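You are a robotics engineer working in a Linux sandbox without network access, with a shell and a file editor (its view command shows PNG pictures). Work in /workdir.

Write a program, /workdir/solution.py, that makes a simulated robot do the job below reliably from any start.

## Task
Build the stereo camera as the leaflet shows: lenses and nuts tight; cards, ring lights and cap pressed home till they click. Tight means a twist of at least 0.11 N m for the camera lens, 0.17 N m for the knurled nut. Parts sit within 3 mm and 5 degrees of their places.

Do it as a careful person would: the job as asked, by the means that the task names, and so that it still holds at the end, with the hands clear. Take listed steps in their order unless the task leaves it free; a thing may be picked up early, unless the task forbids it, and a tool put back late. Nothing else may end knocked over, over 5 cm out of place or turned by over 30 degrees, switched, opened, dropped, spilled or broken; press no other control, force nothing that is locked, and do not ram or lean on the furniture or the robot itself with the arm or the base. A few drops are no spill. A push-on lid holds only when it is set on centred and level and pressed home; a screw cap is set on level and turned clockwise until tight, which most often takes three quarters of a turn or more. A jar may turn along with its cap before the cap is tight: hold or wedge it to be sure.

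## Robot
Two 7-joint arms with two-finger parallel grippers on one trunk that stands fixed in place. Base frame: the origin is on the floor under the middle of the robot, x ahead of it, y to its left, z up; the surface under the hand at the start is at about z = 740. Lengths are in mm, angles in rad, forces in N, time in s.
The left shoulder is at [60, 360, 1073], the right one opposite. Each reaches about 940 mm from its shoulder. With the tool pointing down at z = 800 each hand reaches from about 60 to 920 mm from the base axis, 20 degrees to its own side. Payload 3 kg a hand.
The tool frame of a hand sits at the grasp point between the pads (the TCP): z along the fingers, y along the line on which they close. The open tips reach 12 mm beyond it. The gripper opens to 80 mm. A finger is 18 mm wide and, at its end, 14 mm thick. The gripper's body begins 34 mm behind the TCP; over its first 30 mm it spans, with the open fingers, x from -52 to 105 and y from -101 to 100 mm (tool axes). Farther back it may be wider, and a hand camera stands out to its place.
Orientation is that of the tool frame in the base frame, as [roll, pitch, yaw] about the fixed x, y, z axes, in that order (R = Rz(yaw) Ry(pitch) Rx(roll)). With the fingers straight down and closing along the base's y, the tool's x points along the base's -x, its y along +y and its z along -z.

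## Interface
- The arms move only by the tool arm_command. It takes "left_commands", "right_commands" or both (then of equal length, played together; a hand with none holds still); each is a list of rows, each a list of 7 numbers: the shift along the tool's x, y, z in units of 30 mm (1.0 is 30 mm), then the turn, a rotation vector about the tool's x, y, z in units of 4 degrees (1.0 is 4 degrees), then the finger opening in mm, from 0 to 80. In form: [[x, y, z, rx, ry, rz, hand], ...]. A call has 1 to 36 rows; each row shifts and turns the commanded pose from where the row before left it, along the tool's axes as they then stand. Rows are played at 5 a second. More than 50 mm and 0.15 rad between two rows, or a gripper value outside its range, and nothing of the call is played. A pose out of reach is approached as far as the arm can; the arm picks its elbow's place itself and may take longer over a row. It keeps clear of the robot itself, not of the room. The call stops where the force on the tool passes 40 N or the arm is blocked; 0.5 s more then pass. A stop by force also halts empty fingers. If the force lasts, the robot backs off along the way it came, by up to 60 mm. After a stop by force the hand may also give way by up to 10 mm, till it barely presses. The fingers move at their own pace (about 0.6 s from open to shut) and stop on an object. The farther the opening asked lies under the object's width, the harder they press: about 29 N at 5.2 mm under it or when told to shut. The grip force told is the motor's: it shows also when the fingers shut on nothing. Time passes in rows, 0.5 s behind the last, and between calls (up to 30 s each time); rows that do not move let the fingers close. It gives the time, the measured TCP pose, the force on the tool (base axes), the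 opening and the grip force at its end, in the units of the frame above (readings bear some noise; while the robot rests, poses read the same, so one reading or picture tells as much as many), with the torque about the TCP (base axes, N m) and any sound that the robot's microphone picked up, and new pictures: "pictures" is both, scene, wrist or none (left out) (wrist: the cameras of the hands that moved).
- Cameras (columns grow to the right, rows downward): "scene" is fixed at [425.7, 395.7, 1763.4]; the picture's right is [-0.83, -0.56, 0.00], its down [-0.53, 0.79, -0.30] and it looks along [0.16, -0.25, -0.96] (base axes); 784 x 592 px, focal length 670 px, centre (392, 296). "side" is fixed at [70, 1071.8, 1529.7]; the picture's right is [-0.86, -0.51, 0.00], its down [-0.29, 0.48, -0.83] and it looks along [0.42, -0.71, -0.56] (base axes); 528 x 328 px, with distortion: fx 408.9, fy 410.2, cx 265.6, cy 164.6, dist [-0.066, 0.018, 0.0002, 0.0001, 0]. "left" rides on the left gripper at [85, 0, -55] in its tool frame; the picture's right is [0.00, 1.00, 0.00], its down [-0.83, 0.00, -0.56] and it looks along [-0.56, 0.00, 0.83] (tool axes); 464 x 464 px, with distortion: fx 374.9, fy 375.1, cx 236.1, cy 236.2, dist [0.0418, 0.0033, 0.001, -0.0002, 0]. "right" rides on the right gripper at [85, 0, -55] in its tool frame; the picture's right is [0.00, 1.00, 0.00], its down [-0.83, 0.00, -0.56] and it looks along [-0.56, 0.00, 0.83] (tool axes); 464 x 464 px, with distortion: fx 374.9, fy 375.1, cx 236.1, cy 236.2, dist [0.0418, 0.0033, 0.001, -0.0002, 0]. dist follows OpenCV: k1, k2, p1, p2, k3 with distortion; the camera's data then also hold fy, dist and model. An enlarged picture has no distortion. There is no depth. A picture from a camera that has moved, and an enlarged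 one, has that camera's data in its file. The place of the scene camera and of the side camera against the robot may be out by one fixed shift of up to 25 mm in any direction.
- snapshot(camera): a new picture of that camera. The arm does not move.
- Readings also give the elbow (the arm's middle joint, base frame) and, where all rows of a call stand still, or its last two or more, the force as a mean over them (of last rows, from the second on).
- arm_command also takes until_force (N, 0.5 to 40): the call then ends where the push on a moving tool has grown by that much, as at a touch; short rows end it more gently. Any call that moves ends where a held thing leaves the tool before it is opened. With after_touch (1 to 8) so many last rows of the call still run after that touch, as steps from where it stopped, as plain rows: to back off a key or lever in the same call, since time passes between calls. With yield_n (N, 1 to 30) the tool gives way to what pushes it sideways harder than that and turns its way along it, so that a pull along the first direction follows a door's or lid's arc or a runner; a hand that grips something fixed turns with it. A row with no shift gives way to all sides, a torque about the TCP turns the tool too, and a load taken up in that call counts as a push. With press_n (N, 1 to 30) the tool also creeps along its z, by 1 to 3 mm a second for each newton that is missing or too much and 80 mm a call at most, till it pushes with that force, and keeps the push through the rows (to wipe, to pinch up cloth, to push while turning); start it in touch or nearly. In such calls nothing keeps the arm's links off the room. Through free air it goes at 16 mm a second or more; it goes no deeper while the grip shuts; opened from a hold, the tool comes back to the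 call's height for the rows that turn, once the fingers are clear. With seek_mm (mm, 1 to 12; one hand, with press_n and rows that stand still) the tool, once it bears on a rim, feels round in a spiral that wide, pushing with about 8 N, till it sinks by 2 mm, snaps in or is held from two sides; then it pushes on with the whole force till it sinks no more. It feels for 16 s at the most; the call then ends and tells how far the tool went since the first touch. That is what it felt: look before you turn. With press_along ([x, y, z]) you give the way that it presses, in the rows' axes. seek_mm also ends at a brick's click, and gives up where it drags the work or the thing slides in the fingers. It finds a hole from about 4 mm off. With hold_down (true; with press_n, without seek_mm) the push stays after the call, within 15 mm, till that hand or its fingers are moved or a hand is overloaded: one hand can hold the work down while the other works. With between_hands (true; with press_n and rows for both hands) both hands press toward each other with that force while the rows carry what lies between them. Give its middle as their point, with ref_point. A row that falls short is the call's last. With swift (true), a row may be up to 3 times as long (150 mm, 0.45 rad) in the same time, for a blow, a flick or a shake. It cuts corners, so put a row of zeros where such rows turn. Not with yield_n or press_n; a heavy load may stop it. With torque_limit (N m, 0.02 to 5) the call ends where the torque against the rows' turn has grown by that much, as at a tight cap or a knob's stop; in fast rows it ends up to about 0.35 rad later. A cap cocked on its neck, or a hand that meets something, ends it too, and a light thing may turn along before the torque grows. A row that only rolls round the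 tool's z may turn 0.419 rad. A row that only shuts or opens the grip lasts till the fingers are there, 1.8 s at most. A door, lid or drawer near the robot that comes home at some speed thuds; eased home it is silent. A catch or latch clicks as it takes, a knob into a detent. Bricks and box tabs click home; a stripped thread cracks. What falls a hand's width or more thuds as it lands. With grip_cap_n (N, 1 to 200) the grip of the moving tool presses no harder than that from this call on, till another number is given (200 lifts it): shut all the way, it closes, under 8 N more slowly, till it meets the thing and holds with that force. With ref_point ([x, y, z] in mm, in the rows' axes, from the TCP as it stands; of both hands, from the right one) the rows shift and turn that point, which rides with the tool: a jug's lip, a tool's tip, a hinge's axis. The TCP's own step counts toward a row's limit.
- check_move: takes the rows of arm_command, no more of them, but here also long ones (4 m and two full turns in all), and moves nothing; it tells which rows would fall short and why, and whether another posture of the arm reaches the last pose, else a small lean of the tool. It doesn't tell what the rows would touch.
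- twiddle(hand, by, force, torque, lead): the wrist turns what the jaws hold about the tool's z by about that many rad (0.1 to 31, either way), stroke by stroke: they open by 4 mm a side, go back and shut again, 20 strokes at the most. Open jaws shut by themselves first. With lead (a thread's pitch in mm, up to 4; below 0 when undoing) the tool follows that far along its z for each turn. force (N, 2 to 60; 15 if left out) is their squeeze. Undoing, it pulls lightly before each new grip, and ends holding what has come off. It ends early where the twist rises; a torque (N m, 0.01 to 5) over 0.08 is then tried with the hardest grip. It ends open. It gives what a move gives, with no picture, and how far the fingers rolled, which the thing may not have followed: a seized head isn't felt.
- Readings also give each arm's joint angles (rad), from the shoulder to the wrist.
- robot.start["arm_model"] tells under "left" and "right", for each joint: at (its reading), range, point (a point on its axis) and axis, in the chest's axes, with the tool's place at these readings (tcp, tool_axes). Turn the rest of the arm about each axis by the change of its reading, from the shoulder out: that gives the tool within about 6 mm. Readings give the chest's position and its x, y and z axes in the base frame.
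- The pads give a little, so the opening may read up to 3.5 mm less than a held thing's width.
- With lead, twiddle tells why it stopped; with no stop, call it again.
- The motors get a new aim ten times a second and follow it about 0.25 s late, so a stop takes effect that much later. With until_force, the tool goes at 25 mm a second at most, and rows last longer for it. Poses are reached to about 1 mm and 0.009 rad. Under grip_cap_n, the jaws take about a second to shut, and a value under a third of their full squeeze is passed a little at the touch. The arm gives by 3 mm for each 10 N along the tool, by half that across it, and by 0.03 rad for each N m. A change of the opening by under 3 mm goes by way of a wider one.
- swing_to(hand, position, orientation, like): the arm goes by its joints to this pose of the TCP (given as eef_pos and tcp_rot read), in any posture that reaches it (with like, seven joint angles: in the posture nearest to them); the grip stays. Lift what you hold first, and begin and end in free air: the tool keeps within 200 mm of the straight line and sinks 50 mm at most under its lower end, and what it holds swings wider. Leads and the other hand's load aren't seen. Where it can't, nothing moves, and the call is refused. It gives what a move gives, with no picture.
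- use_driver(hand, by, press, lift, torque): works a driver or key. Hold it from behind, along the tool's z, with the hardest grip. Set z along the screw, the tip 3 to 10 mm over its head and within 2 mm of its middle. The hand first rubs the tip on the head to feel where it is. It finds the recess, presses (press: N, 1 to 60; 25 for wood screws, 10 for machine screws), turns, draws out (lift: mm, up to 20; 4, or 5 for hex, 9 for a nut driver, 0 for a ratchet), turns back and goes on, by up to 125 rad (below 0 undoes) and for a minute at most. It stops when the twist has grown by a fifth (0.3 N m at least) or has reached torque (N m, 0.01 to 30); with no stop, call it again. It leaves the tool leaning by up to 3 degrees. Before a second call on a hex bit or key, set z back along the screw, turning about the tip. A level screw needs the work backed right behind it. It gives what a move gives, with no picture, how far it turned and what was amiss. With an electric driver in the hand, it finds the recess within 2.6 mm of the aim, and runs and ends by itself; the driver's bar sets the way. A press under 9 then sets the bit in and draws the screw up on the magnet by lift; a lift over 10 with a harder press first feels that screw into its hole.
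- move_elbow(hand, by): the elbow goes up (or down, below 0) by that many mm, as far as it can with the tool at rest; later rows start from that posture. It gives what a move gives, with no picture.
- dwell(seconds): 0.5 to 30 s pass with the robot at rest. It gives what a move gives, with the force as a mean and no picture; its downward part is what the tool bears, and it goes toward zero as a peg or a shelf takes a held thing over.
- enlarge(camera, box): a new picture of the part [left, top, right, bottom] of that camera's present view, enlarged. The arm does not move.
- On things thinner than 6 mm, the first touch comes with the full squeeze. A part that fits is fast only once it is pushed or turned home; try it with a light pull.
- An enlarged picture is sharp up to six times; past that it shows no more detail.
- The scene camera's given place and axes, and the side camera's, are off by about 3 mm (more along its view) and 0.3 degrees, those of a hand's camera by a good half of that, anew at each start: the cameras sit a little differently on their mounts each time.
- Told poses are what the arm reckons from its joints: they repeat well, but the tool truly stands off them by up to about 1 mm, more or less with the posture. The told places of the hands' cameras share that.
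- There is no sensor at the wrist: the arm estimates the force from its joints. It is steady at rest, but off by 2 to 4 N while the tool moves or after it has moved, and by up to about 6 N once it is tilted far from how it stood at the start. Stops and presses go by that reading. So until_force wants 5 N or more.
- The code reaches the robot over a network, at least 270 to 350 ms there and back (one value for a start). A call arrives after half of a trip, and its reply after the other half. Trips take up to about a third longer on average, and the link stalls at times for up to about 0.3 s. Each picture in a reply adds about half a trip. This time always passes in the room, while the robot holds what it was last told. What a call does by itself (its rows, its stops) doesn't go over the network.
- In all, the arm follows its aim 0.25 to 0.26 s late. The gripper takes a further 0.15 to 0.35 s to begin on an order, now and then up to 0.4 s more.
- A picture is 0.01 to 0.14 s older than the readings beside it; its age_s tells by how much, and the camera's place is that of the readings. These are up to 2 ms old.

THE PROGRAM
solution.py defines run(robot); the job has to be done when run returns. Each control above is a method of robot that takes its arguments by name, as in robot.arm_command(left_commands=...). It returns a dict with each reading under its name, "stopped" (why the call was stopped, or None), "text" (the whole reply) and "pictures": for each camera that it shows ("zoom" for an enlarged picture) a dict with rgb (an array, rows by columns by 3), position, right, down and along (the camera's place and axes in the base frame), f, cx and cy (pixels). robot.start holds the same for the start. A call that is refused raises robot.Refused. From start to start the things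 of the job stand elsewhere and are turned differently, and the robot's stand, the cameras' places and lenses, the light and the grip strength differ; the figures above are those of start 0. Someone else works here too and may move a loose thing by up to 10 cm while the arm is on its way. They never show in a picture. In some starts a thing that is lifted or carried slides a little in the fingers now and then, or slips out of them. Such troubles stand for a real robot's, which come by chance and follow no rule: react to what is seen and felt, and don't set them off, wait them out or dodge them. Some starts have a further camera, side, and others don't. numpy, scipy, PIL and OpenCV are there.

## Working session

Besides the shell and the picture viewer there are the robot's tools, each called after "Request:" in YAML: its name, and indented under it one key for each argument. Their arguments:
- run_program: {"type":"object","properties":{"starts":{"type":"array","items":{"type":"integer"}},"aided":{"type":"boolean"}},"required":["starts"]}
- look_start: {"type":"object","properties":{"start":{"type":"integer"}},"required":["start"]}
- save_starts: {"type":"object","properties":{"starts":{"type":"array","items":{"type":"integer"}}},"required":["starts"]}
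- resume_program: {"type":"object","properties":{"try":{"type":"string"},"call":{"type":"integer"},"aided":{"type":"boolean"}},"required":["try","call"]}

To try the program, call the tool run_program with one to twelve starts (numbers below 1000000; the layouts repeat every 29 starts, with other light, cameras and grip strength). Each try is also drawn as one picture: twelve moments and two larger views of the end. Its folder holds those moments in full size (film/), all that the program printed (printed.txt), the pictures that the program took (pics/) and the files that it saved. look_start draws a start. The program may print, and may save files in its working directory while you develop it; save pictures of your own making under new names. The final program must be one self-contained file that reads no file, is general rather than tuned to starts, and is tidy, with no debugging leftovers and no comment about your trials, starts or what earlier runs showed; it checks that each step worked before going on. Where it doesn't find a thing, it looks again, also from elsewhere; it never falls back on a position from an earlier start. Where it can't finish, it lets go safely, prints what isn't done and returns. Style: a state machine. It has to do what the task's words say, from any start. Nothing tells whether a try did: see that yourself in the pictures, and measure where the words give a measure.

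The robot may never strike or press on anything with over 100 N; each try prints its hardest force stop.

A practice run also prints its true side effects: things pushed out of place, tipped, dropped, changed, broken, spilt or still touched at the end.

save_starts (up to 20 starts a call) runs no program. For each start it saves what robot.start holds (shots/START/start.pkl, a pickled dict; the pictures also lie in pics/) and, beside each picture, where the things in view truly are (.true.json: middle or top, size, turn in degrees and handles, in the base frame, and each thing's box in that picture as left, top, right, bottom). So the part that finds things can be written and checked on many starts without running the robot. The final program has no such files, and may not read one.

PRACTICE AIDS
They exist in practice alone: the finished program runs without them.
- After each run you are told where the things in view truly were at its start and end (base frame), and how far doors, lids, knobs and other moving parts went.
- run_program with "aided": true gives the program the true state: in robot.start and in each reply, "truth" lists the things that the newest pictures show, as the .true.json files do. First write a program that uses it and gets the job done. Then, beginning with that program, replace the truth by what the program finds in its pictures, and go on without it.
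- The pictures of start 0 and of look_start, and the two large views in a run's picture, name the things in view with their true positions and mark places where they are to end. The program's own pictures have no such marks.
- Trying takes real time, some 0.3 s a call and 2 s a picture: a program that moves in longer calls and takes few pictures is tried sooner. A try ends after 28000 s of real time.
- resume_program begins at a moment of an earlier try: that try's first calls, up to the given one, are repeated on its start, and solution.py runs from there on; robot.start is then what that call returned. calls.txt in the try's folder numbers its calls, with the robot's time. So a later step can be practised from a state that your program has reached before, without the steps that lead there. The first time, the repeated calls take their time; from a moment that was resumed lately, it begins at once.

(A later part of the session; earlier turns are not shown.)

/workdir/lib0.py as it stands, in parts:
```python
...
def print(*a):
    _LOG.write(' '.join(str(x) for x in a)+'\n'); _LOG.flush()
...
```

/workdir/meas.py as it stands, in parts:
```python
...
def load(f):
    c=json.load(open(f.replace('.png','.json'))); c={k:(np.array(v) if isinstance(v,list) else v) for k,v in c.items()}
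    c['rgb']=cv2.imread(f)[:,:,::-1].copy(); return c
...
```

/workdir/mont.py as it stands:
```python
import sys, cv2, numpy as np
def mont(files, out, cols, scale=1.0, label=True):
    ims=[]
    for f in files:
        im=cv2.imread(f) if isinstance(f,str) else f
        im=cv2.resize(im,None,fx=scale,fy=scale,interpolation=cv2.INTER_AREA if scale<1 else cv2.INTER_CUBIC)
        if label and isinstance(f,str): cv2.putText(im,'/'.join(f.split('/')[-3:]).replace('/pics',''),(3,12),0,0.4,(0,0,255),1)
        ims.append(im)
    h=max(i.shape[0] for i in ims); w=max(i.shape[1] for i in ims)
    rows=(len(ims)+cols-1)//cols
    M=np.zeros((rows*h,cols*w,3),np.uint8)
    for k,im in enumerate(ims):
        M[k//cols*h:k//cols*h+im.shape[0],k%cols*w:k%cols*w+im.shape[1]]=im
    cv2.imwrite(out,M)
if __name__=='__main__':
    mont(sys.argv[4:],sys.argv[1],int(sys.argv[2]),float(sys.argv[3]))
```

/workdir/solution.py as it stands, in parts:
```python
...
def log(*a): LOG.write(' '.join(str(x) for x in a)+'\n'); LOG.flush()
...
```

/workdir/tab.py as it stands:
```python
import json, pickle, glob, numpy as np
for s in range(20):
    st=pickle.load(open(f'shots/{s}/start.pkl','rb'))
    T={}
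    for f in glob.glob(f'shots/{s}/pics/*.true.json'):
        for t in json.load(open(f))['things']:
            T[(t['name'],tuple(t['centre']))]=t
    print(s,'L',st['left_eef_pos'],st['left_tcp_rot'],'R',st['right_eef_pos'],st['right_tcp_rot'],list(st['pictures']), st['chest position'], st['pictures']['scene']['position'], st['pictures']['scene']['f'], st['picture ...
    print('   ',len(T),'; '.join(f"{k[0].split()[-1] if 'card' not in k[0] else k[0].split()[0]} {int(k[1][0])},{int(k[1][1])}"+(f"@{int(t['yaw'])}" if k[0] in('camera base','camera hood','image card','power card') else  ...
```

Request:
run_program:
  starts: [1,2,3,4,6,8,11,16]
  aided: true

```text
start 1: the program ran to its end; ended at 80 s after 57 calls; force stops 0; side effects: none; picture: runs/009_start1/film.png
truly, at the start (base frame, mm): camera base middle [579.0, 223.0, 752.0], turned -87.0 degrees; camera cube middle [739.0, 367.0, 759.0], turned 5.0 degrees; camera cube middle [534.0, 567.0, 759.0], turned 133.0 degrees; pattern projector middle [539.0, 668.0, 771.0], turned 151.0 degrees; camera hood middle [720.0, 2.0, 782.0], turned -91.0 degrees; lens filter middle [818.0, 131.0, 747.0], turned -40.0 degrees; lens filter middle [519.0, -41.0, 747.0], turned -117.0 degrees; image card middle [725.0, 460.0, 769.0], turned -90.0 degrees; power card middle [725.0, 520.0, 769.0], turned -90.0 degrees; camera lens middle [826.0, 33.0, 755.0], turned 159.0 degrees; camera lens middle [456.0, 168.0, 755.0], turned 81.0 degrees; knurled nut middle [484.0, 420.0, 748.0], turned 57.0 degrees; ring light middle [782.0, -244.0, 749.0], turned -115.0 degrees; knurled nut middle [694.0, 584.0, 748.0], turned 165.0 degrees; ring light middle [523.0, -132.0, 749.0], turned 70.0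 degrees; projector cap middle [705.0, -215.0, 747.0], turned 65.0 degrees
truly, at the end (base frame, mm): camera base middle [579.0, 223.0, 752.0], turned -87.0 degrees; camera cube middle [739.0, 367.0, 759.0], turned 5.0 degrees; camera cube middle [534.0, 567.0, 759.0], turned 133.0 degrees; pattern projector middle [539.0, 668.0, 771.0], turned 151.0 degrees; camera hood middle [720.0, 2.0, 782.0], turned -91.0 degrees; lens filter middle [818.0, 131.0, 747.0], turned -40.0 degrees; lens filter middle [519.0, -41.0, 747.0], turned -117.0 degrees; image card middle [725.0, 460.0, 769.0], turned -90.0 degrees; power card middle [725.0, 520.0, 769.0], turned -90.0 degrees; camera lens middle [826.0, 33.0, 755.0], turned 159.0 degrees; camera lens middle [456.0, 168.0, 755.0], turned 81.0 degrees; knurled nut middle [484.0, 420.0, 748.0], turned 57.0 degrees; ring light middle [782.0, -244.0, 749.0], turned -115.0 degrees; knurled nut middle [694.0, 584.0, 748.0], turned 165.0 degrees; ring light middle [523.0, -132.0, 749.0], turned 70.0 degrees; projector cap middle [705.0, -215.0, 747.0], turned 65.0 degrees

start 2: the program ran to its end; ended at 74 s after 53 calls; force stops 0; side effects: none; picture: runs/009_start2/film.png
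truly, at the start (base frame, mm): camera base middle [703.0, 86.0, 752.0], turned -89.0 degrees; camera cube middle [531.0, 439.0, 759.0], turned -112.0 degrees; camera cube middle [557.0, 523.0, 759.0], turned 86.0 degrees; pattern projector middle [741.0, 450.0, 771.0], turned -24.0 degrees; camera hood middle [847.0, 64.0, 782.0], turned -91.0 degrees; lens filter middle [569.0, -230.0, 747.0], turned -91.0 degrees; lens filter middle [550.0, -300.0, 747.0], turned -125.0 degrees; image card middle [775.0, 310.0, 769.0], turned -90.0 degrees; power card middle [775.0, 370.0, 769.0], turned -90.0 degrees; camera lens middle [541.0, -55.0, 755.0], turned -29.0 degrees; camera lens middle [508.0, -214.0, 755.0], turned -115.0 degrees; knurled nut middle [837.0, 401.0, 748.0], turned -95.0 degrees; ring light middle [762.0, -423.0, 749.0], turned 72.0 degrees; knurled nut middle [612.0, 341.0, 748.0], turned -93.0 degrees; ring light middle [775.0, -268.0, 749.0], turned 12.0 degrees; projector cap middle [685.0, -223.0, 747.0], turned 111.0 degrees
truly, at the end (base frame, mm): camera base middle [703.0, 86.0, 752.0], turned -89.0 degrees; camera cube middle [617.0, 434.0, 759.0], turned -113.0 degrees; camera cube middle [557.0, 523.0, 759.0], turned 86.0 degrees; pattern projector middle [741.0, 450.0, 771.0], turned -24.0 degrees; camera hood middle [847.0, 64.0, 782.0], turned -91.0 degrees; lens filter middle [569.0, -230.0, 747.0], turned -91.0 degrees; lens filter middle [550.0, -300.0, 747.0], turned -125.0 degrees; image card middle [775.0, 310.0, 769.0], turned -90.0 degrees; power card middle [775.0, 370.0, 769.0], turned -90.0 degrees; camera lens middle [541.0, -55.0, 755.0], turned -29.0 degrees; camera lens middle [508.0, -214.0, 755.0], turned -115.0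 degrees; knurled nut middle [837.0, 401.0, 748.0], turned -95.0 degrees; ring light middle [762.0, -423.0, 749.0], turned 72.0 degrees; knurled nut middle [612.0, 341.0, 748.0], turned -93.0 degrees; ring light middle [775.0, -268.0, 749.0], turned 12.0 degrees; projector cap middle [685.0, -223.0, 747.0], turned 111.0 degrees

start 3: the program ran to its end; ended at 83 s after 59 calls; force stops 0; side effects: none; picture: runs/009_start3/film.png
truly, at the start (base frame, mm): camera base middle [591.0, 198.0, 752.0], turned -96.0 degrees; camera cube middle [864.0, 449.0, 759.0], turned 157.0 degrees; camera cube middle [725.0, 677.0, 759.0], turned -170.0 degrees; pattern projector middle [493.0, 385.0, 771.0], turned 2.0 degrees; camera hood middle [843.0, 155.0, 782.0], turned 85.0 degrees; lens filter middle [730.0, 53.0, 747.0], turned 167.0 degrees; lens filter middle [764.0, 169.0, 747.0], turned -10.0 degrees; image card middle [725.0, 460.0, 769.0], turned -90.0 degrees; power card middle [725.0, 520.0, 769.0], turned -90.0 degrees; camera lens middle [549.0, -56.0, 755.0], turned -124.0 degrees; camera lens middle [545.0, -132.0, 755.0], turned -147.0 degrees; knurled nut middle [617.0, 564.0, 748.0], turned 39.0 degrees; ring light middle [488.0, 155.0, 749.0], turned -101.0 degrees; knurled nut middle [684.0, 357.0, 748.0], turned -124.0 degrees; ring light middle [478.0, 19.0, 749.0], turned -121.0 degrees; projector cap middle [640.0, -150.0, 747.0], turned -90.0 degrees
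truly, at the end (base frame, mm): camera base middle [591.0, 198.0, 752.0], turned -96.0 degrees; camera cube middle [864.0, 449.0, 759.0], turned 157.0 degrees; camera cube middle [725.0, 677.0, 759.0], turned -170.0 degrees; pattern projector middle [493.0, 385.0, 771.0], turned 2.0 degrees; camera hood middle [843.0, 155.0, 782.0], turned 85.0 degrees; lens filter middle [730.0, 53.0, 747.0], turned 167.0 degrees; lens filter middle [764.0, 169.0, 747.0], turned -10.0 degrees; image card middle [725.0, 460.0, 769.0], turned -90.0 degrees; power card middle [725.0, 520.0, 769.0], turned -90.0 degrees; camera lens middle [549.0, -56.0, 755.0], turned -124.0 degrees; camera lens middle [545.0, -132.0, 755.0], turned -147.0 degrees; knurled nut middle [617.0, 564.0, 748.0], turned 39.0 degrees; ring light middle [488.0, 155.0, 749.0], turned -101.0 degrees; knurled nut middle [684.0, 357.0, 748.0], turned -124.0 degrees; ring light middle [478.0, 19.0, 749.0], turned -121.0 degrees; projector cap middle [640.0, -150.0, 747.0], turned -90.0 degrees

start 4: the program ran to its end; ended at 74 s after 59 calls; force stops 0; side effects: none; picture: runs/009_start4/film.png
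truly, at the start (base frame, mm): camera base middle [680.0, 50.0, 752.0], turned -90.0 degrees; camera cube middle [547.0, 12.0, 759.0], turned 135.0 degrees; camera cube middle [636.0, 334.0, 759.0], turned -175.0 degrees; pattern projector middle [875.0, 328.0, 771.0], turned -141.0 degrees; camera hood middle [864.0, 83.0, 782.0], turned -73.0 degrees; lens filter middle [683.0, -404.0, 747.0], turned -171.0 degrees; lens filter middle [669.0, -210.0, 747.0], turned -12.0 degrees; image card middle [775.0, 310.0, 769.0], turned -90.0 degrees; power card middle [775.0, 370.0, 769.0], turned -90.0 degrees; camera lens middle [605.0, 16.0, 755.0], turned 44.0 degrees; camera lens middle [585.0, -290.0, 755.0], turned -11.0 degrees; knurled nut middle [550.0, 181.0, 748.0], turned 39.0 degrees; ring light middle [553.0, -78.0, 749.0], turned 178.0 degrees; knurled nut middle [908.0, 389.0, 748.0], turned 93.0 degrees; ring light middle [835.0, -240.0, 749.0], turned -14.0 degrees; projector cap middle [727.0, -197.0, 747.0], turned 31.0 degrees
truly, at the end (base frame, mm): camera base middle [680.0, 50.0, 752.0], turned -90.0 degrees; camera cube middle [547.0, 12.0, 759.0], turned 135.0 degrees; camera cube middle [636.0, 334.0, 759.0], turned -175.0 degrees; pattern projector middle [875.0, 328.0, 771.0], turned -141.0 degrees; camera hood middle [864.0, 83.0, 782.0], turned -73.0 degrees; lens filter middle [683.0, -404.0, 747.0], turned -171.0 degrees; lens filter middle [669.0, -210.0, 747.0], turned -12.0 degrees; image card middle [775.0, 310.0, 769.0], turned -90.0 degrees; power card middle [775.0, 370.0, 769.0], turned -90.0 degrees; camera lens middle [605.0, 16.0, 755.0], turned 44.0 degrees; camera lens middle [585.0, -290.0, 755.0], turned -11.0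 degrees; knurled nut middle [550.0, 181.0, 748.0], turned 39.0 degrees; ring light middle [553.0, -78.0, 749.0], turned 178.0 degrees; knurled nut middle [908.0, 389.0, 748.0], turned 93.0 degrees; ring light middle [835.0, -240.0, 749.0], turned -14.0 degrees; projector cap middle [727.0, -197.0, 747.0], turned 31.0 degrees

start 6: the program ran to its end; ended at 75 s after 57 calls; force stops 0; side effects: none; picture: runs/009_start6/film.png
truly, at the start (base frame, mm): camera base middle [716.0, 170.0, 752.0], turned -178.0 degrees; camera cube middle [514.0, 407.0, 759.0], turned 66.0 degrees; camera cube middle [601.0, 447.0, 759.0], turned -44.0 degrees; pattern projector middle [643.0, 344.0, 771.0], turned 155.0 degrees; camera hood middle [817.0, -89.0, 782.0], turned 99.0 degrees; lens filter middle [488.0, 7.0, 747.0], turned 92.0 degrees; lens filter middle [616.0, -167.0, 747.0], turned -4.0 degrees; image card middle [725.0, 360.0, 769.0], turned -90.0 degrees; power card middle [725.0, 420.0, 769.0], turned -90.0 degrees; camera lens middle [551.0, -66.0, 755.0], turned -111.0 degrees; camera lens middle [550.0, -283.0, 755.0], turned 61.0 degrees; knurled nut middle [584.0, 506.0, 748.0], turned 40.0 degrees; ring light middle [630.0, -65.0, 749.0], turned 41.0 degrees; knurled nut middle [674.0, 274.0, 748.0], turned 1.0 degrees; ring light middle [704.0, -332.0, 749.0], turned 106.0 degrees; projector cap middle [477.0, -165.0, 747.0], turned -136.0 degrees
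truly, at the end (base frame, mm): camera base middle [716.0, 170.0, 752.0], turned -178.0 degrees; camera cube middle [514.0, 407.0, 759.0], turned 66.0 degrees; camera cube middle [601.0, 447.0, 759.0], turned -44.0 degrees; pattern projector middle [643.0, 344.0, 771.0], turned 155.0 degrees; camera hood middle [817.0, -89.0, 782.0], turned 99.0 degrees; lens filter middle [488.0, 7.0, 747.0], turned 92.0 degrees; lens filter middle [616.0, -167.0, 747.0], turned -4.0 degrees; image card middle [725.0, 360.0, 769.0], turned -90.0 degrees; power card middle [725.0, 420.0, 769.0], turned -90.0 degrees; camera lens middle [551.0, -66.0, 755.0], turned -111.0 degrees; camera lens middle [550.0, -283.0, 755.0], turned 61.0 degrees; knurled nut middle [584.0, 506.0, 748.0], turned 40.0 degrees; ring light middle [630.0, -65.0, 749.0], turned 41.0 degrees; knurled nut middle [674.0, 274.0, 748.0], turned 1.0 degrees; ring light middle [704.0, -332.0, 749.0], turned 106.0 degrees; projector cap middle [477.0, -165.0, 747.0], turned -136.0 degrees

start 8: the program ran to its end; ended at 85 s after 63 calls; force stops 0; side effects: none; picture: runs/009_start8/film.png
truly, at the start (base frame, mm): camera base middle [614.0, -142.0, 752.0], turned -94.0 degrees; camera cube middle [624.0, 348.0, 759.0], turned -110.0 degrees; camera cube middle [520.0, 47.0, 759.0], turned -130.0 degrees; pattern projector middle [538.0, 282.0, 771.0], turned 38.0 degrees; camera hood middle [771.0, 80.0, 782.0], turned 78.0 degrees; lens filter middle [510.0, -438.0, 747.0], turned 97.0 degrees; lens filter middle [552.0, -381.0, 747.0], turned -16.0 degrees; image card middle [725.0, 260.0, 769.0], turned -90.0 degrees; power card middle [725.0, 320.0, 769.0], turned -90.0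 degrees; camera lens middle [782.0, -344.0, 755.0], turned -113.0 degrees; camera lens middle [745.0, -226.0, 755.0], turned 177.0 degrees; knurled nut middle [522.0, 170.0, 748.0], turned 152.0 degrees; ring light middle [507.0, -53.0, 749.0], turned 25.0 degrees; knurled nut middle [735.0, 405.0, 748.0], turned 177.0 degrees; ring light middle [808.0, -280.0, 749.0], turned 178.0 degrees; projector cap middle [699.0, -347.0, 747.0], turned -3.0 degrees
truly, at the end (base frame, mm): camera base middle [614.0, -142.0, 752.0], turned -94.0 degrees; camera cube middle [624.0, 348.0, 759.0], turned -110.0 degrees; camera cube middle [520.0, 47.0, 759.0], turned -130.0 degrees; pattern projector middle [538.0, 282.0, 771.0], turned 38.0 degrees; camera hood middle [771.0, 80.0, 782.0], turned 78.0 degrees; lens filter middle [510.0, -438.0, 747.0], turned 97.0 degrees; lens filter middle [552.0, -381.0, 747.0], turned -16.0 degrees; image card middle [725.0, 260.0, 769.0], turned -90.0 degrees; power card middle [725.0, 320.0, 769.0], turned -90.0 degrees; camera lens middle [782.0, -344.0, 755.0], turned -113.0 degrees; camera lens middle [745.0, -226.0, 755.0], turned 177.0 degrees; knurled nut middle [522.0, 170.0, 748.0], turned 152.0 degrees; ring light middle [507.0, -53.0, 749.0], turned 25.0 degrees; knurled nut middle [735.0, 405.0, 748.0], turned 177.0 degrees; ring light middle [808.0, -280.0, 749.0], turned 178.0 degrees; projector cap middle [624.0, -392.0, 747.0], turned 3.0 degrees

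start 11: the program ran to its end; ended at 68 s after 49 calls; force stops 0; side effects: none; picture: runs/009_start11/film.png
truly, at the start (base frame, mm): camera base middle [734.0, 41.0, 752.0], turned -90.0 degrees; camera cube middle [674.0, 356.0, 759.0], turned 101.0 degrees; camera cube middle [657.0, 152.0, 759.0], turned 107.0 degrees; pattern projector middle [921.0, 411.0, 771.0], turned -160.0 degrees; camera hood middle [882.0, 66.0, 782.0], turned 95.0 degrees; lens filter middle [628.0, -240.0, 747.0], turned 90.0 degrees; lens filter middle [600.0, -300.0, 747.0], turned -27.0 degrees; image card middle [825.0, 310.0, 769.0], turned -90.0 degrees; power card middle [825.0, 370.0, 769.0], turned -90.0 degrees; camera lens middle [717.0, -215.0, 755.0], turned 127.0 degrees; camera lens middle [867.0, -304.0, 755.0], turned 98.0 degrees; knurled nut middle [593.0, 172.0, 748.0], turned 101.0 degrees; ring light middle [617.0, -4.0, 749.0], turned 78.0 degrees; knurled nut middle [597.0, 252.0, 748.0], turned 45.0 degrees; ring light middle [825.0, -221.0, 749.0], turned -9.0 degrees; projector cap middle [787.0, -343.0, 747.0], turned 24.0 degrees
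truly, at the end (base frame, mm): camera base middle [734.0, 41.0, 752.0], turned -90.0 degrees; camera cube middle [674.0, 356.0, 759.0], turned 101.0 degrees; camera cube middle [657.0, 152.0, 759.0], turned 107.0 degrees; pattern projector middle [921.0, 411.0, 771.0], turned -160.0 degrees; camera hood middle [882.0, 66.0, 782.0], turned 95.0 degrees; lens filter middle [628.0, -240.0, 747.0], turned 90.0 degrees; lens filter middle [600.0, -300.0, 747.0], turned -27.0 degrees; image card middle [825.0, 310.0, 769.0], turned -90.0 degrees; power card middle [825.0, 370.0, 769.0], turned -90.0 degrees; camera lens middle [717.0, -215.0, 755.0], turned 127.0 degrees; camera lens middle [867.0, -304.0, 755.0], turned 98.0 degrees; knurled nut middle [593.0, 172.0, 748.0], turned 101.0 degrees; ring light middle [617.0, -4.0, 749.0], turned 78.0 degrees; knurled nut middle [597.0, 252.0, 748.0], turned 45.0 degrees; ring light middle [825.0, -221.0, 749.0], turned -9.0 degrees; projector cap middle [787.0, -343.0, 747.0], turned 24.0 degrees

start 16: the program ran to its end; ended at 77 s after 61 calls; force stops 0; side effects: none; picture: runs/009_start16/film.png
truly, at the start (base frame, mm): camera base middle [713.0, 119.0, 752.0], turned -83.0 degrees; camera cube middle [681.0, 381.0, 759.0], turned 28.0 degrees; camera cube middle [738.0, 480.0, 759.0], turned 33.0 degrees; pattern projector middle [624.0, 414.0, 771.0], turned 30.0 degrees; camera hood middle [915.0, 142.0, 782.0], turned 108.0 degrees; lens filter middle [586.0, 134.0, 747.0], turned 6.0 degrees; lens filter middle [648.0, -101.0, 747.0], turned -22.0 degrees; image card middle [825.0, 410.0, 769.0], turned -90.0 degrees; power card middle [825.0, 470.0, 769.0], turned -90.0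 degrees; camera lens middle [873.0, -59.0, 755.0], turned -52.0 degrees; camera lens middle [615.0, -203.0, 755.0], turned 47.0 degrees; knurled nut middle [617.0, 268.0, 748.0], turned 50.0 degrees; ring light middle [572.0, 8.0, 749.0], turned 150.0 degrees; knurled nut middle [662.0, 518.0, 748.0], turned -86.0 degrees; ring light middle [643.0, -336.0, 749.0], turned 76.0 degrees; projector cap middle [695.0, -200.0, 747.0], turned -49.0 degrees
truly, at the end (base frame, mm): camera base middle [713.0, 119.0, 752.0], turned -83.0 degrees; camera cube middle [681.0, 381.0, 759.0], turned 28.0 degrees; camera cube middle [738.0, 480.0, 759.0], turned 33.0 degrees; pattern projector middle [624.0, 414.0, 771.0], turned 30.0 degrees; camera hood middle [915.0, 142.0, 782.0], turned 108.0 degrees; lens filter middle [586.0, 134.0, 747.0], turned 6.0 degrees; lens filter middle [648.0, -101.0, 747.0], turned -22.0 degrees; image card middle [825.0, 410.0, 769.0], turned -90.0 degrees; power card middle [825.0, 470.0, 769.0], turned -90.0 degrees; camera lens middle [873.0, -59.0, 755.0], turned -52.0 degrees; camera lens middle [615.0, -203.0, 755.0], turned 47.0 degrees; knurled nut middle [617.0, 268.0, 748.0], turned 50.0 degrees; ring light middle [572.0, 8.0, 749.0], turned 150.0 degrees; knurled nut middle [662.0, 518.0, 748.0], turned -86.0 degrees; ring light middle [643.0, -336.0, 749.0], turned 76.0 degrees; projector cap middle [695.0, -200.0, 747.0], turned -49.0 degrees
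```

```bash
cd /workdir; ls runs; ls -la --time-style=full-iso runs/*/film.png; d=$(ls -d runs/* | tail -1); cut -c1-200 $d/log.txt | head -40
```

```text
002_start0
003_start4
004_start0
005_start0
006_start0
007_start0
008_start0
009_start1
009_start11
009_start16
009_start2
009_start3
009_start4
009_start6
009_start8
-rw-r--r-- 1 agent agent  872079 1970-01-01 00:00:00.000000000 +0000 runs/002_start0/film.png
-rw-r--r-- 1 agent agent  860483 1970-01-01 00:00:00.000000000 +0000 runs/003_start4/film.png
-rw-r--r-- 1 agent agent 1448335 1970-01-01 00:00:00.000000000 +0000 runs/004_start0/film.png
-rw-r--r-- 1 agent agent 1472624 1970-01-01 00:00:00.000000000 +0000 runs/005_start0/film.png
-rw-r--r-- 1 agent agent 1465663 1970-01-01 00:00:00.000000000 +0000 runs/006_start0/film.png
-rw-r--r-- 1 agent agent 1479889 1970-01-01 00:00:00.000000000 +0000 runs/007_start0/film.png
-rw-r--r-- 1 agent agent 1417121 1970-01-01 00:00:00.000000000 +0000 runs/008_start0/film.png
-rw-r--r-- 1 agent agent 1476145 1970-01-01 00:00:00.000000000 +0000 runs/009_start1/film.png
-rw-r--r-- 1 agent agent 1446471 1970-01-01 00:00:00.000000000 +0000 runs/009_start11/film.png
-rw-r--r-- 1 agent agent 1406021 1970-01-01 00:00:00.000000000 +0000 runs/009_start16/film.png
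-rw-r--r-- 1 agent agent 1500146 1970-01-01 00:00:00.000000000 +0000 runs/009_start2/film.png
-rw-r--r-- 1 agent agent 1439125 1970-01-01 00:00:00.000000000 +0000 runs/009_start3/film.png
-rw-r--r-- 1 agent agent 1441954 1970-01-01 00:00:00.000000000 +0000 runs/009_start4/film.png
-rw-r--r-- 1 agent agent 1346698 1970-01-01 00:00:00.000000000 +0000 runs/009_start6/film.png
-rw-r--r-- 1 agent agent 1418057 1970-01-01 00:00:00.000000000 +0000 runs/009_start8/film.png
left 7 2.5 [ 620  480 1150    0   20] err [-1.1 -0.4  0.4] [-0.09 -0.23 -0.17] None [0.141, 0.293, -0.393, 1.459, 0.026, 1.745, -0.258] [3.491, -2.443]
right 7 2.5 [ 620 -100 1150    0   20] err [-0.1 -0.1  0.3] [ 0.19 -0.12 -0.16] None [0.206, 0.445, 0.248, 1.227, 0.047, 1.794, 0.454] [1.745, -4.538]
left 4 5.5 [ 620  180 1150    0   20] err [-0.5 -0.3  0.3] [-0.03 -0.23 -0.19] None [0.466, 0.335, -0.236, 1.382, 0.157, 1.77, 0.232] [4.014, -1.92]
right 4 5.5 [ 620 -340 1150    0   20] err [-0.6  0.1  0.1] [0.09 0.11 0.06] None [-0.056, 0.243, 0.101, 1.503, -0.009, 1.747, 0.044] [2.094, -3.665]
left 5 8.7 [ 450  450 1000    0    0] err [0.  0.2 0.2] [-0.21 -0.23  0.09] None [0.215, -0.387, -0.447, 2.637, -0.211, 0.866, -0.065] [4.189, -2.269]
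right 5 8.7 [ 450 -450 1000    0    0] err [-0.3  0.  -0.1] [0.03 0.11 0.09] None [-0.18, -0.349, -0.047, 2.639, -0.021, 0.853, -0.211] [2.443, -4.189]
left 8 11.6 [ 614.  -142.   900.  -122.2    0. ] err [0.2 0.1 0.3] [-0.01 -0.24 -0.01] None [0.719, 0.812, 0.024, 1.29, -0.023, 1.037, -1.386] [2.443, -3.84]
left 5 14.2 [ 614.  -142.   900.   -42.2    0. ] err [-0.2 -0.3  0.3] [-0.14 -0.1   0.21] None [0.892, 0.827, -0.223, 1.285, 0.188, 1.047, -0.087] [3.84, -2.443]
left 5 16.8 [ 614.  -142.   900.    37.8    0. ] err [-0.2  0.   0.3] [-0.21  0.12  0.2 ] None [1.052, 0.873, -0.464, 1.274, 0.403, 1.084, 1.208] [5.236, -1.047]
left 1 18.5 [ 614.  -142.   890.    37.8    0. ] err [ 0.3 -0.1  0.7] [-0.14  0.03 -0.03] None [1.049, 0.887, -0.459, 1.276, 0.405, 1.068, 1.204] [5.236, -1.047]
left 7 21.0 [624. 348. 890.  70.   0.] err [-0.4  0.8  0.3] [-0.23 -0.13 -0.18] None [0.794, 0.435, -0.784, 2.152, 0.469, 0.728, 0.916] [4.887, -1.396]
left 1 22.3 [624. 348. 834.  70.   0.] err [-0.2  0.8  0.3] [-0.14 -0.05 -0.29] None [0.709, 0.55, -0.674, 2.14, 0.585, 0.639, 0.841] [5.585, -1.571]
left 1 24.0 [624. 348. 890.  70.   0.] err [0.  0.4 0.4] [-0.18 -0.15  0.22] None [0.785, 0.429, -0.771, 2.152, 0.459, 0.723, 0.932] [4.887, -1.396]
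left 2 25.5 [538. 282. 890.  38.   0.] err [ 0.1 -0.2  0.2] [-0.14 -0.25 -0.21] None [0.93, 0.168, -0.749, 2.45, 0.215, 0.574, 0.667] [4.363, -1.92]
left 1 26.8 [538. 282. 846.  38.   0.] err [ 0.  -0.2 -0.4] [-0.25 -0.2  -0.09] None [0.885, 0.309, -0.674, 2.438, 0.419, 0.492, 0.522] [4.538, -1.92]
left 1 28.6 [538. 282. 890.  38.   0.] err [0.3 0.1 0. ] [-0.25 -0.2   0.02] None [0.965, 0.175, -0.782, 2.449, 0.232, 0.578, 0.656] [4.363, -1.92]
left 8 31.3 [ 771.   80.  890. -102.    0.] err [0.1 0.4 1. ] [-0.04 -0.2   0.04] None [0.468, 0.901, -0.145, 1.168, 0.127, 1.079, -1.463] [2.443, -3.84]
left 1 32.6 [ 771.   80.  920. -102.    0.] err [0.9 0.6 0.6] [ 0.07 -0.23  0.04] None [0.466, 0.867, -0.143, 1.147, 0.119, 1.133, -1.457] [2.443, -3.84]
left 1 34.4 [ 771.   80.  890. -102.    0.] err [0.7 0.2 0.4] [ 0.09 -0.11  0.04] None [0.483, 0.906, -0.169, 1.161, 0.148, 1.086, -1.471] [2.443, -3.84]
left 6 36.6 [725. 260. 890.   0.   0.] err [-0.1  0.5  0.5] [-0.09 -0.11  0.09] None [0.599, 0.656, -0.524, 1.705, 0.407, 0.888, -0.093] [4.189, -2.443]
left 1 37.9 [725. 260. 844.   0.   0.] err [ 0.1 -0.4  0.4] [-0.09 -0.06 -0.09] None [0.569, 0.731, -0.48, 1.702, 0.438, 0.817, -0.112] [4.189, -2.443]
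left 1 39.6 [725. 260. 890.   0.   0.] err [-0.1 -0.2  0.5] [-0.09 -0.06 -0.09] None [0.613, 0.66, -0.538, 1.703, 0.417, 0.892, -0.099] [4.189, -2.443]
left 1 40.9 [725. 320. 890.   0.   0.] err [0.3 0.9 0.7] [-0.09 -0.06 -0.02] None [0.531, 0.644, -0.543, 1.731, 0.415, 0.88, -0.192] [4.189, -2.443]
left 1 42.2 [725. 320. 844.   0.   0.] err [ 0.1  0.4 -0.1] [-0.09 -0.06 -0.09] None [0.499, 0.721, -0.497, 1.73, 0.452, 0.806, -0.213] [4.189, -2.618]
left 1 44.0 [725. 320. 890.   0.   0.] err [ 0.2 -0.1  0.5] [-0.09 -0.06 -0.09] None [0.541, 0.648, -0.553, 1.731, 0.426, 0.881, -0.197] [4.189, -2.443]
left 4 45.9 [522. 170. 890. -28.   0.] err [ 0.4 -0.1  0.2] [ 0.08 -0.04  0.29] None [0.888, 0.18, -0.485, 2.398, 0.148, 0.59, -0.199] [3.491, -2.793]
left 1 47.2 [522. 170. 823. -28.   0.] err [0.1 0.2 0.3] [-0.02  0.01  0.01] None [0.852, 0.36, -0.421, 2.384, 0.337, 0.45, -0.339] [4.189, -2.967]
left 2 49.2 [522. 170. 950. -28.   0.] err [0.2 0.4 0.7] [-0.08 -0.09  0.12] None [0.935, 0.037, -0.545, 2.374, 0.026, 0.737, -0.117] [3.491, -2.094]
left 4 51.0 [ 450.  450. 1000.    0.    0.] err [-0.4  0.  -0.2] [-0.32 -0.12  0.21] None [0.496, -0.461, -0.728, 2.628, -0.38, 0.904, 0.066] [4.189, -2.269]
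right 5 53.1 [ 614.  -142.   900.   -58.5    0. ] err [-0.3  0.3 -0.3] [-0.18  0.07 -0.07] None [0.134, 0.379, 0.25, 2.044, -0.14, 0.74, 1.492] [0.698, -5.585]
right 5 55.7 [ 614.  -142.   900.    21.5    0. ] err [-0.4 -0.5  0. ] [-0.07  0.28  0.21] None [-0.065, 0.407, 0.454, 2.039, -0.257, 0.756, 0.168] [2.094, -4.189]
right 5 58.4 [ 614.  -142.   900.   101.5    0. ] err [-0.1  0.  -0.2] [-0.15 -0.12  0.31] None [-0.298, 0.475, 0.703, 2.03, -0.436, 0.785, -1.112] [3.491, -2.793]
right 1 60.2 [ 614.  -142.   890.   101.5    0. ] err [0.1 0.1 0.1] [-0.09 -0.11  0.14] None [-0.288, 0.492, 0.689, 2.032, -0.452, 0.768, -1.1] [3.491, -2.793]
right 11 63.4 [ 510. -438.  890.  -83.    0.] err [ 0.1 -1.1  0. ] [ 0.12 -0.08  0.  ] None [-0.349, 0.058, 0.173, 2.543, -0.014, 0.541, 1.285] [0.698, -4.887]
right 1 64.7 [ 510. -438.  822.  -83.    0.] err [-0.1 -0.6  0.5] [ 0.12 -0.02  0.12] None [-0.389, 0.25, 0.194, 2.536, -0.129, 0.363, 1.367] [1.571, -5.76]
right 1 66.5 [ 510. -438.  890.  -83.    0.] err [-0.3  0.1  0.2] [ 0.12 -0.08  0.12] None [-0.41, 0.058, 0.236, 2.546, -0.023, 0.539, 1.29] [0.698, -4.887]
right 9 69.3 [ 782. -344.  890.   67.    0.] err [-0.4 -0.1 -1.1] [-0.11  0.02  0.18] None [-0.386, 0.82, 0.543, 1.436, -0.464, 1.016, -0.909] [3.491, -2.967]
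right 1 70.6 [ 782. -344.  830.   67.    0.] err [-0.4 -0.3 -0.5] [-0.06  0.    0.01] None [-0.358, 0.911, 0.499, 1.431, -0.494, 0.927, -0.894] [3.491, -2.967]
right 1 72.4 [ 782. -344.  890.   67.    0.] err [-0.2  0.2 -0.1] [-0.09 -0.06  0.01] None [-0.394, 0.824, 0.557, 1.438, -0.475, 1.016, -0.901] [3.491, -2.967]
right 6 74.8 [507. -53. 890.  25.   0.] err [-0.1 -0.8  0.5] [-0.05  0.04 -0.1 ] None [-0.061, 0.325, 0.656, 2.243, -0.319, 0.665, 0.389] [1.745, -4.538]
```

```bash
cd /workdir; cp solution.py collect1.py
cat > viewsurvey.py <<'EOF'
import pickle,cv2,numpy as np
from mont import mont
ims=[]
for s in (1,3,6,8,11,16):
    d=pickle.load(open(f'runs/009_start{s}/data.pkl','rb'))
    P=[p for p in d['pics'] if p[0]=='survey']
    for i in (3,1,2,0): ims.append(P[i][3]['rgb'][:,:,::-1].copy())
print({k:v for k,v in P[0][3].items() if k!='rgb'})
mont(ims,'v/m.png',4,0.7)
EOF
python3 viewsurvey.py
```

```text
{'position': array([ 559.1,  478.5, 1231.7]), 'right': array([-0.0013,  1.    ,  0.0026]), 'down': array([9.699e-01, 7.000e-04, 2.434e-01]), 'along': array([ 0.2435,  0.0028, -0.9699]), 'f': 380.9, 'cx': 235.8, 'cy': 235.9, 'age_s': 0.038}
```

View /workdir/v/m.png

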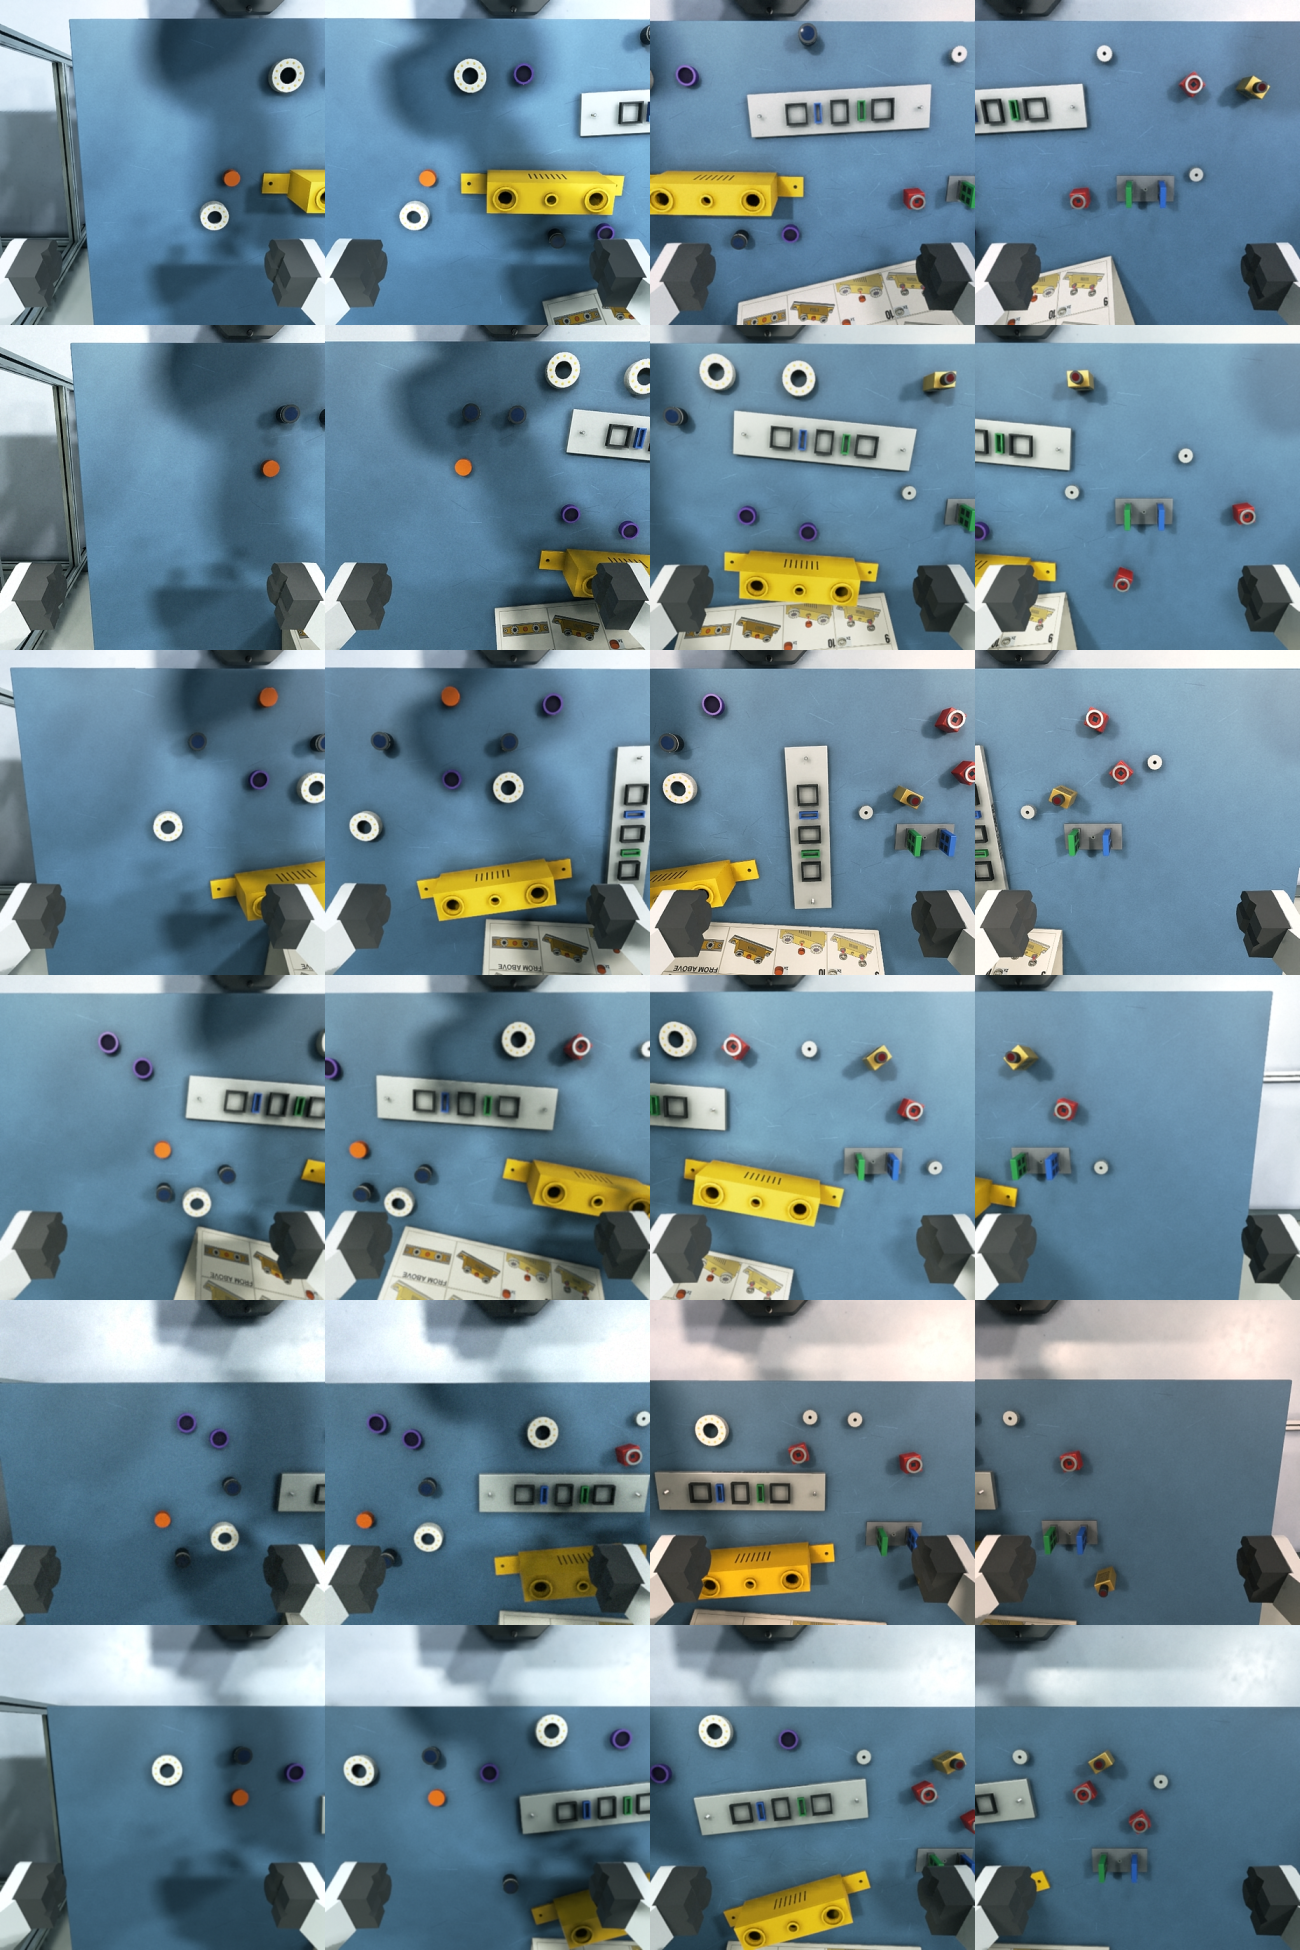

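Request:
save_starts:
  starts: [29,58,87,116,145,35,64]

```text
shots/29: start.pkl, pics/000_scene.true.json, pics/000_right.true.json, pics/000_left.true.json, pics/000_side.true.json
shots/58: start.pkl, pics/000_scene.true.json, pics/000_right.true.json, pics/000_left.true.json, pics/000_side.true.json
shots/87: start.pkl, pics/000_scene.true.json, pics/000_right.true.json, pics/000_left.true.json, pics/000_side.true.json
shots/116: start.pkl, pics/000_scene.true.json, pics/000_right.true.json, pics/000_left.true.json, pics/000_side.true.json
shots/145: start.pkl, pics/000_scene.true.json, pics/000_right.true.json, pics/000_left.true.json, pics/000_side.true.json
shots/35: start.pkl, pics/000_scene.true.json, pics/000_right.true.json, pics/000_left.true.json, pics/000_side.true.json
shots/64: start.pkl, pics/000_scene.true.json, pics/000_right.true.json, pics/000_left.true.json, pics/000_side.true.json
```

```bash
cd /workdir; sed -i 's/for s in range(20):/import sys\nfor s in map(int,sys.argv[1:]):/' tab.py; python3 tab.py 0 29 58 87 116 145 35 64 | cut -c1-330
```

```text
0 L [494.6, 341.7, 1043.7] [3.142, 0.0, -3.141] R [581.2, -173.9, 1032.7] [-3.141, 0.0, 3.141] ['scene', 'right', 'left', 'side'] [0.2, -0.0, 1072.7] [ 425.7  395.7 1763.4] 669.9 374.9 (464, 464, 3)
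    16 base 559,181@89; cube 592,382; cube 844,499; hood 774,221@-113; lens 605,-233; lens 752,-197; image 725,410@-90; nut 572,481; nut 659,308; filter 702,-49; filter 802,-45; projector 831,428; power 725,470@-90; cap 646,-2; light 491,-152; light 538,-28 {745.0, 740.0} {(310.0, 54.0, 84.0), (320.0, 75.0, 25.0)}
29 L [464.3, 286.6, 1065.9] [3.142, 0.0, -3.141] R [578.7, -165.2, 1063.0] [3.14, 0.002, -3.142] ['scene', 'right', 'left', 'side'] [0.1, -0.0, 1073.2] [ 389.9  352.2 1767.4] 637.7 374.9 (464, 464, 3)
    16 base 559,181@89; cube 592,382; cube 844,499; hood 774,221@-113; lens 605,-233; lens 752,-197; image 725,410@-90; nut 572,481; nut 659,308; filter 702,-49; filter 802,-45; projector 831,428; power 725,470@-90; cap 646,-2; light 491,-152; light 538,-28 {745.0, 740.0} {(310.0, 54.0, 84.0), (320.0, 75.0, 25.0)}
58 L [481.5, 254.1, 982.1] [-3.141, 0.0, 3.14] R [603.2, -163.2, 1001.5] [3.141, 0.0, -3.142] ['scene', 'right', 'left', 'side'] [0.1, 0.1, 1072.9] [ 404.6  261.6 1791. ] 618.3 374.9 (464, 464, 3)
    16 base 559,181@89; cube 592,382; cube 844,499; hood 774,222@-113; lens 605,-233; lens 752,-197; image 725,410@-90; nut 572,481; nut 658,309; filter 702,-49; filter 802,-45; projector 831,428; power 725,470@-90; cap 646,-2; light 491,-152; light 538,-28 {745.0, 740.0} {(310.0, 54.0, 84.0), (320.0, 75.0, 25.0)}
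87 L [557.7, 310.1, 1056.5] [3.141, 0.0, 3.142] R [554.5, -220.9, 981.1] [3.141, 0.0, -3.141] ['scene', 'right', 'left', 'side'] [-0.0, -0.1, 1072.9] [ 151.9  234.8 2081.9] 813.3 374.9 (464, 464, 3)
    16 base 559,181@89; cube 592,382; cube 844,499; hood 774,221@-113; lens 605,-233; lens 752,-197; image 725,410@-90; nut 572,481; nut 659,308; filter 702,-49; filter 802,-45; projector 831,428; power 725,470@-90; cap 646,-2; light 491,-152; light 538,-28 {745.0, 740.0} {(310.0, 54.0, 84.0), (320.0, 75.0, 25.0)}
116 L [542.9, 328.2, 993.6] [3.141, 0.0, 3.14] R [501.9, -109.2, 1045.7] [3.14, -0.002, 3.141] ['scene', 'right', 'left', 'side'] [0.2, -0.1, 1073.0] [ 697.   103.2 1825.6] 655.3 374.9 (464, 464, 3)
    16 base 559,181@89; cube 592,382; cube 844,499; hood 774,221@-113; lens 605,-233; lens 752,-197; image 725,410@-90; nut 572,481; nut 659,308; filter 702,-49; filter 802,-45; projector 831,428; power 725,470@-90; cap 646,-2; light 491,-152; light 538,-28 {745.0, 740.0} {(310.0, 54.0, 84.0), (320.0, 75.0, 25.0)}
145 L [493.9, 235.7, 1017.8] [3.142, 0.0, 3.142] R [503.8, -155.9, 994.8] [-3.141, 0.0, 3.139] ['scene', 'right', 'left', 'side'] [0.1, -0.1, 1073.0] [ 458.   183.6 1811.5] 729.1 374.9 (464, 464, 3)
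    16 base 559,181@89; cube 592,382; cube 844,499; hood 774,221@-113; lens 605,-233; lens 752,-197; image 725,410@-90; nut 572,481; nut 659,308; filter 702,-49; filter 802,-45; projector 831,428; power 725,470@-90; cap 646,-2; light 491,-152; light 538,-28 {745.0, 740.0} {(310.0, 54.0, 84.0), (320.0, 75.0, 25.0)}
35 L [523.9, 192.8, 1072.6] [-3.142, 0.0, 3.14] R [500.3, -158.6, 988.2] [-3.141, 0.0, 3.139] ['scene', 'right', 'left', 'side'] [-0.1, -0.1, 1073.1] [ 442.2  261.3 1802.4] 643.7 374.9 (464, 464, 3)
    16 base 716,170@-178; cube 514,407; cube 601,447; hood 817,-89@99; lens 550,-283; lens 551,-66; image 725,360@-90; nut 584,506; nut 674,273; filter 488,7; filter 616,-167; projector 643,344; power 725,420@-90; cap 477,-165; light 630,-65; light 704,-332 {745.0, 740.0} {(310.0, 54.0, 84.0), (320.0, 75.0, 25.0)}
64 L [541.1, 205.9, 1082.3] [3.141, 0.0, 3.142] R [511.8, -147.4, 1079.5] [3.141, 0.0, 3.142] ['scene', 'right', 'left', 'side'] [-0.2, 0.1, 1072.9] [ 860.6  340.7 1763.3] 667.5 374.9 (464, 464, 3)
    16 base 716,170@-178; cube 514,407; cube 601,447; hood 817,-89@99; lens 550,-283; lens 551,-66; image 725,360@-90; nut 584,506; nut 674,273; filter 488,7; filter 616,-167; projector 643,344; power 725,420@-90; cap 477,-165; light 630,-65; light 704,-332 {745.0, 740.0} {(310.0, 54.0, 84.0), (320.0, 75.0, 25.0)}
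```

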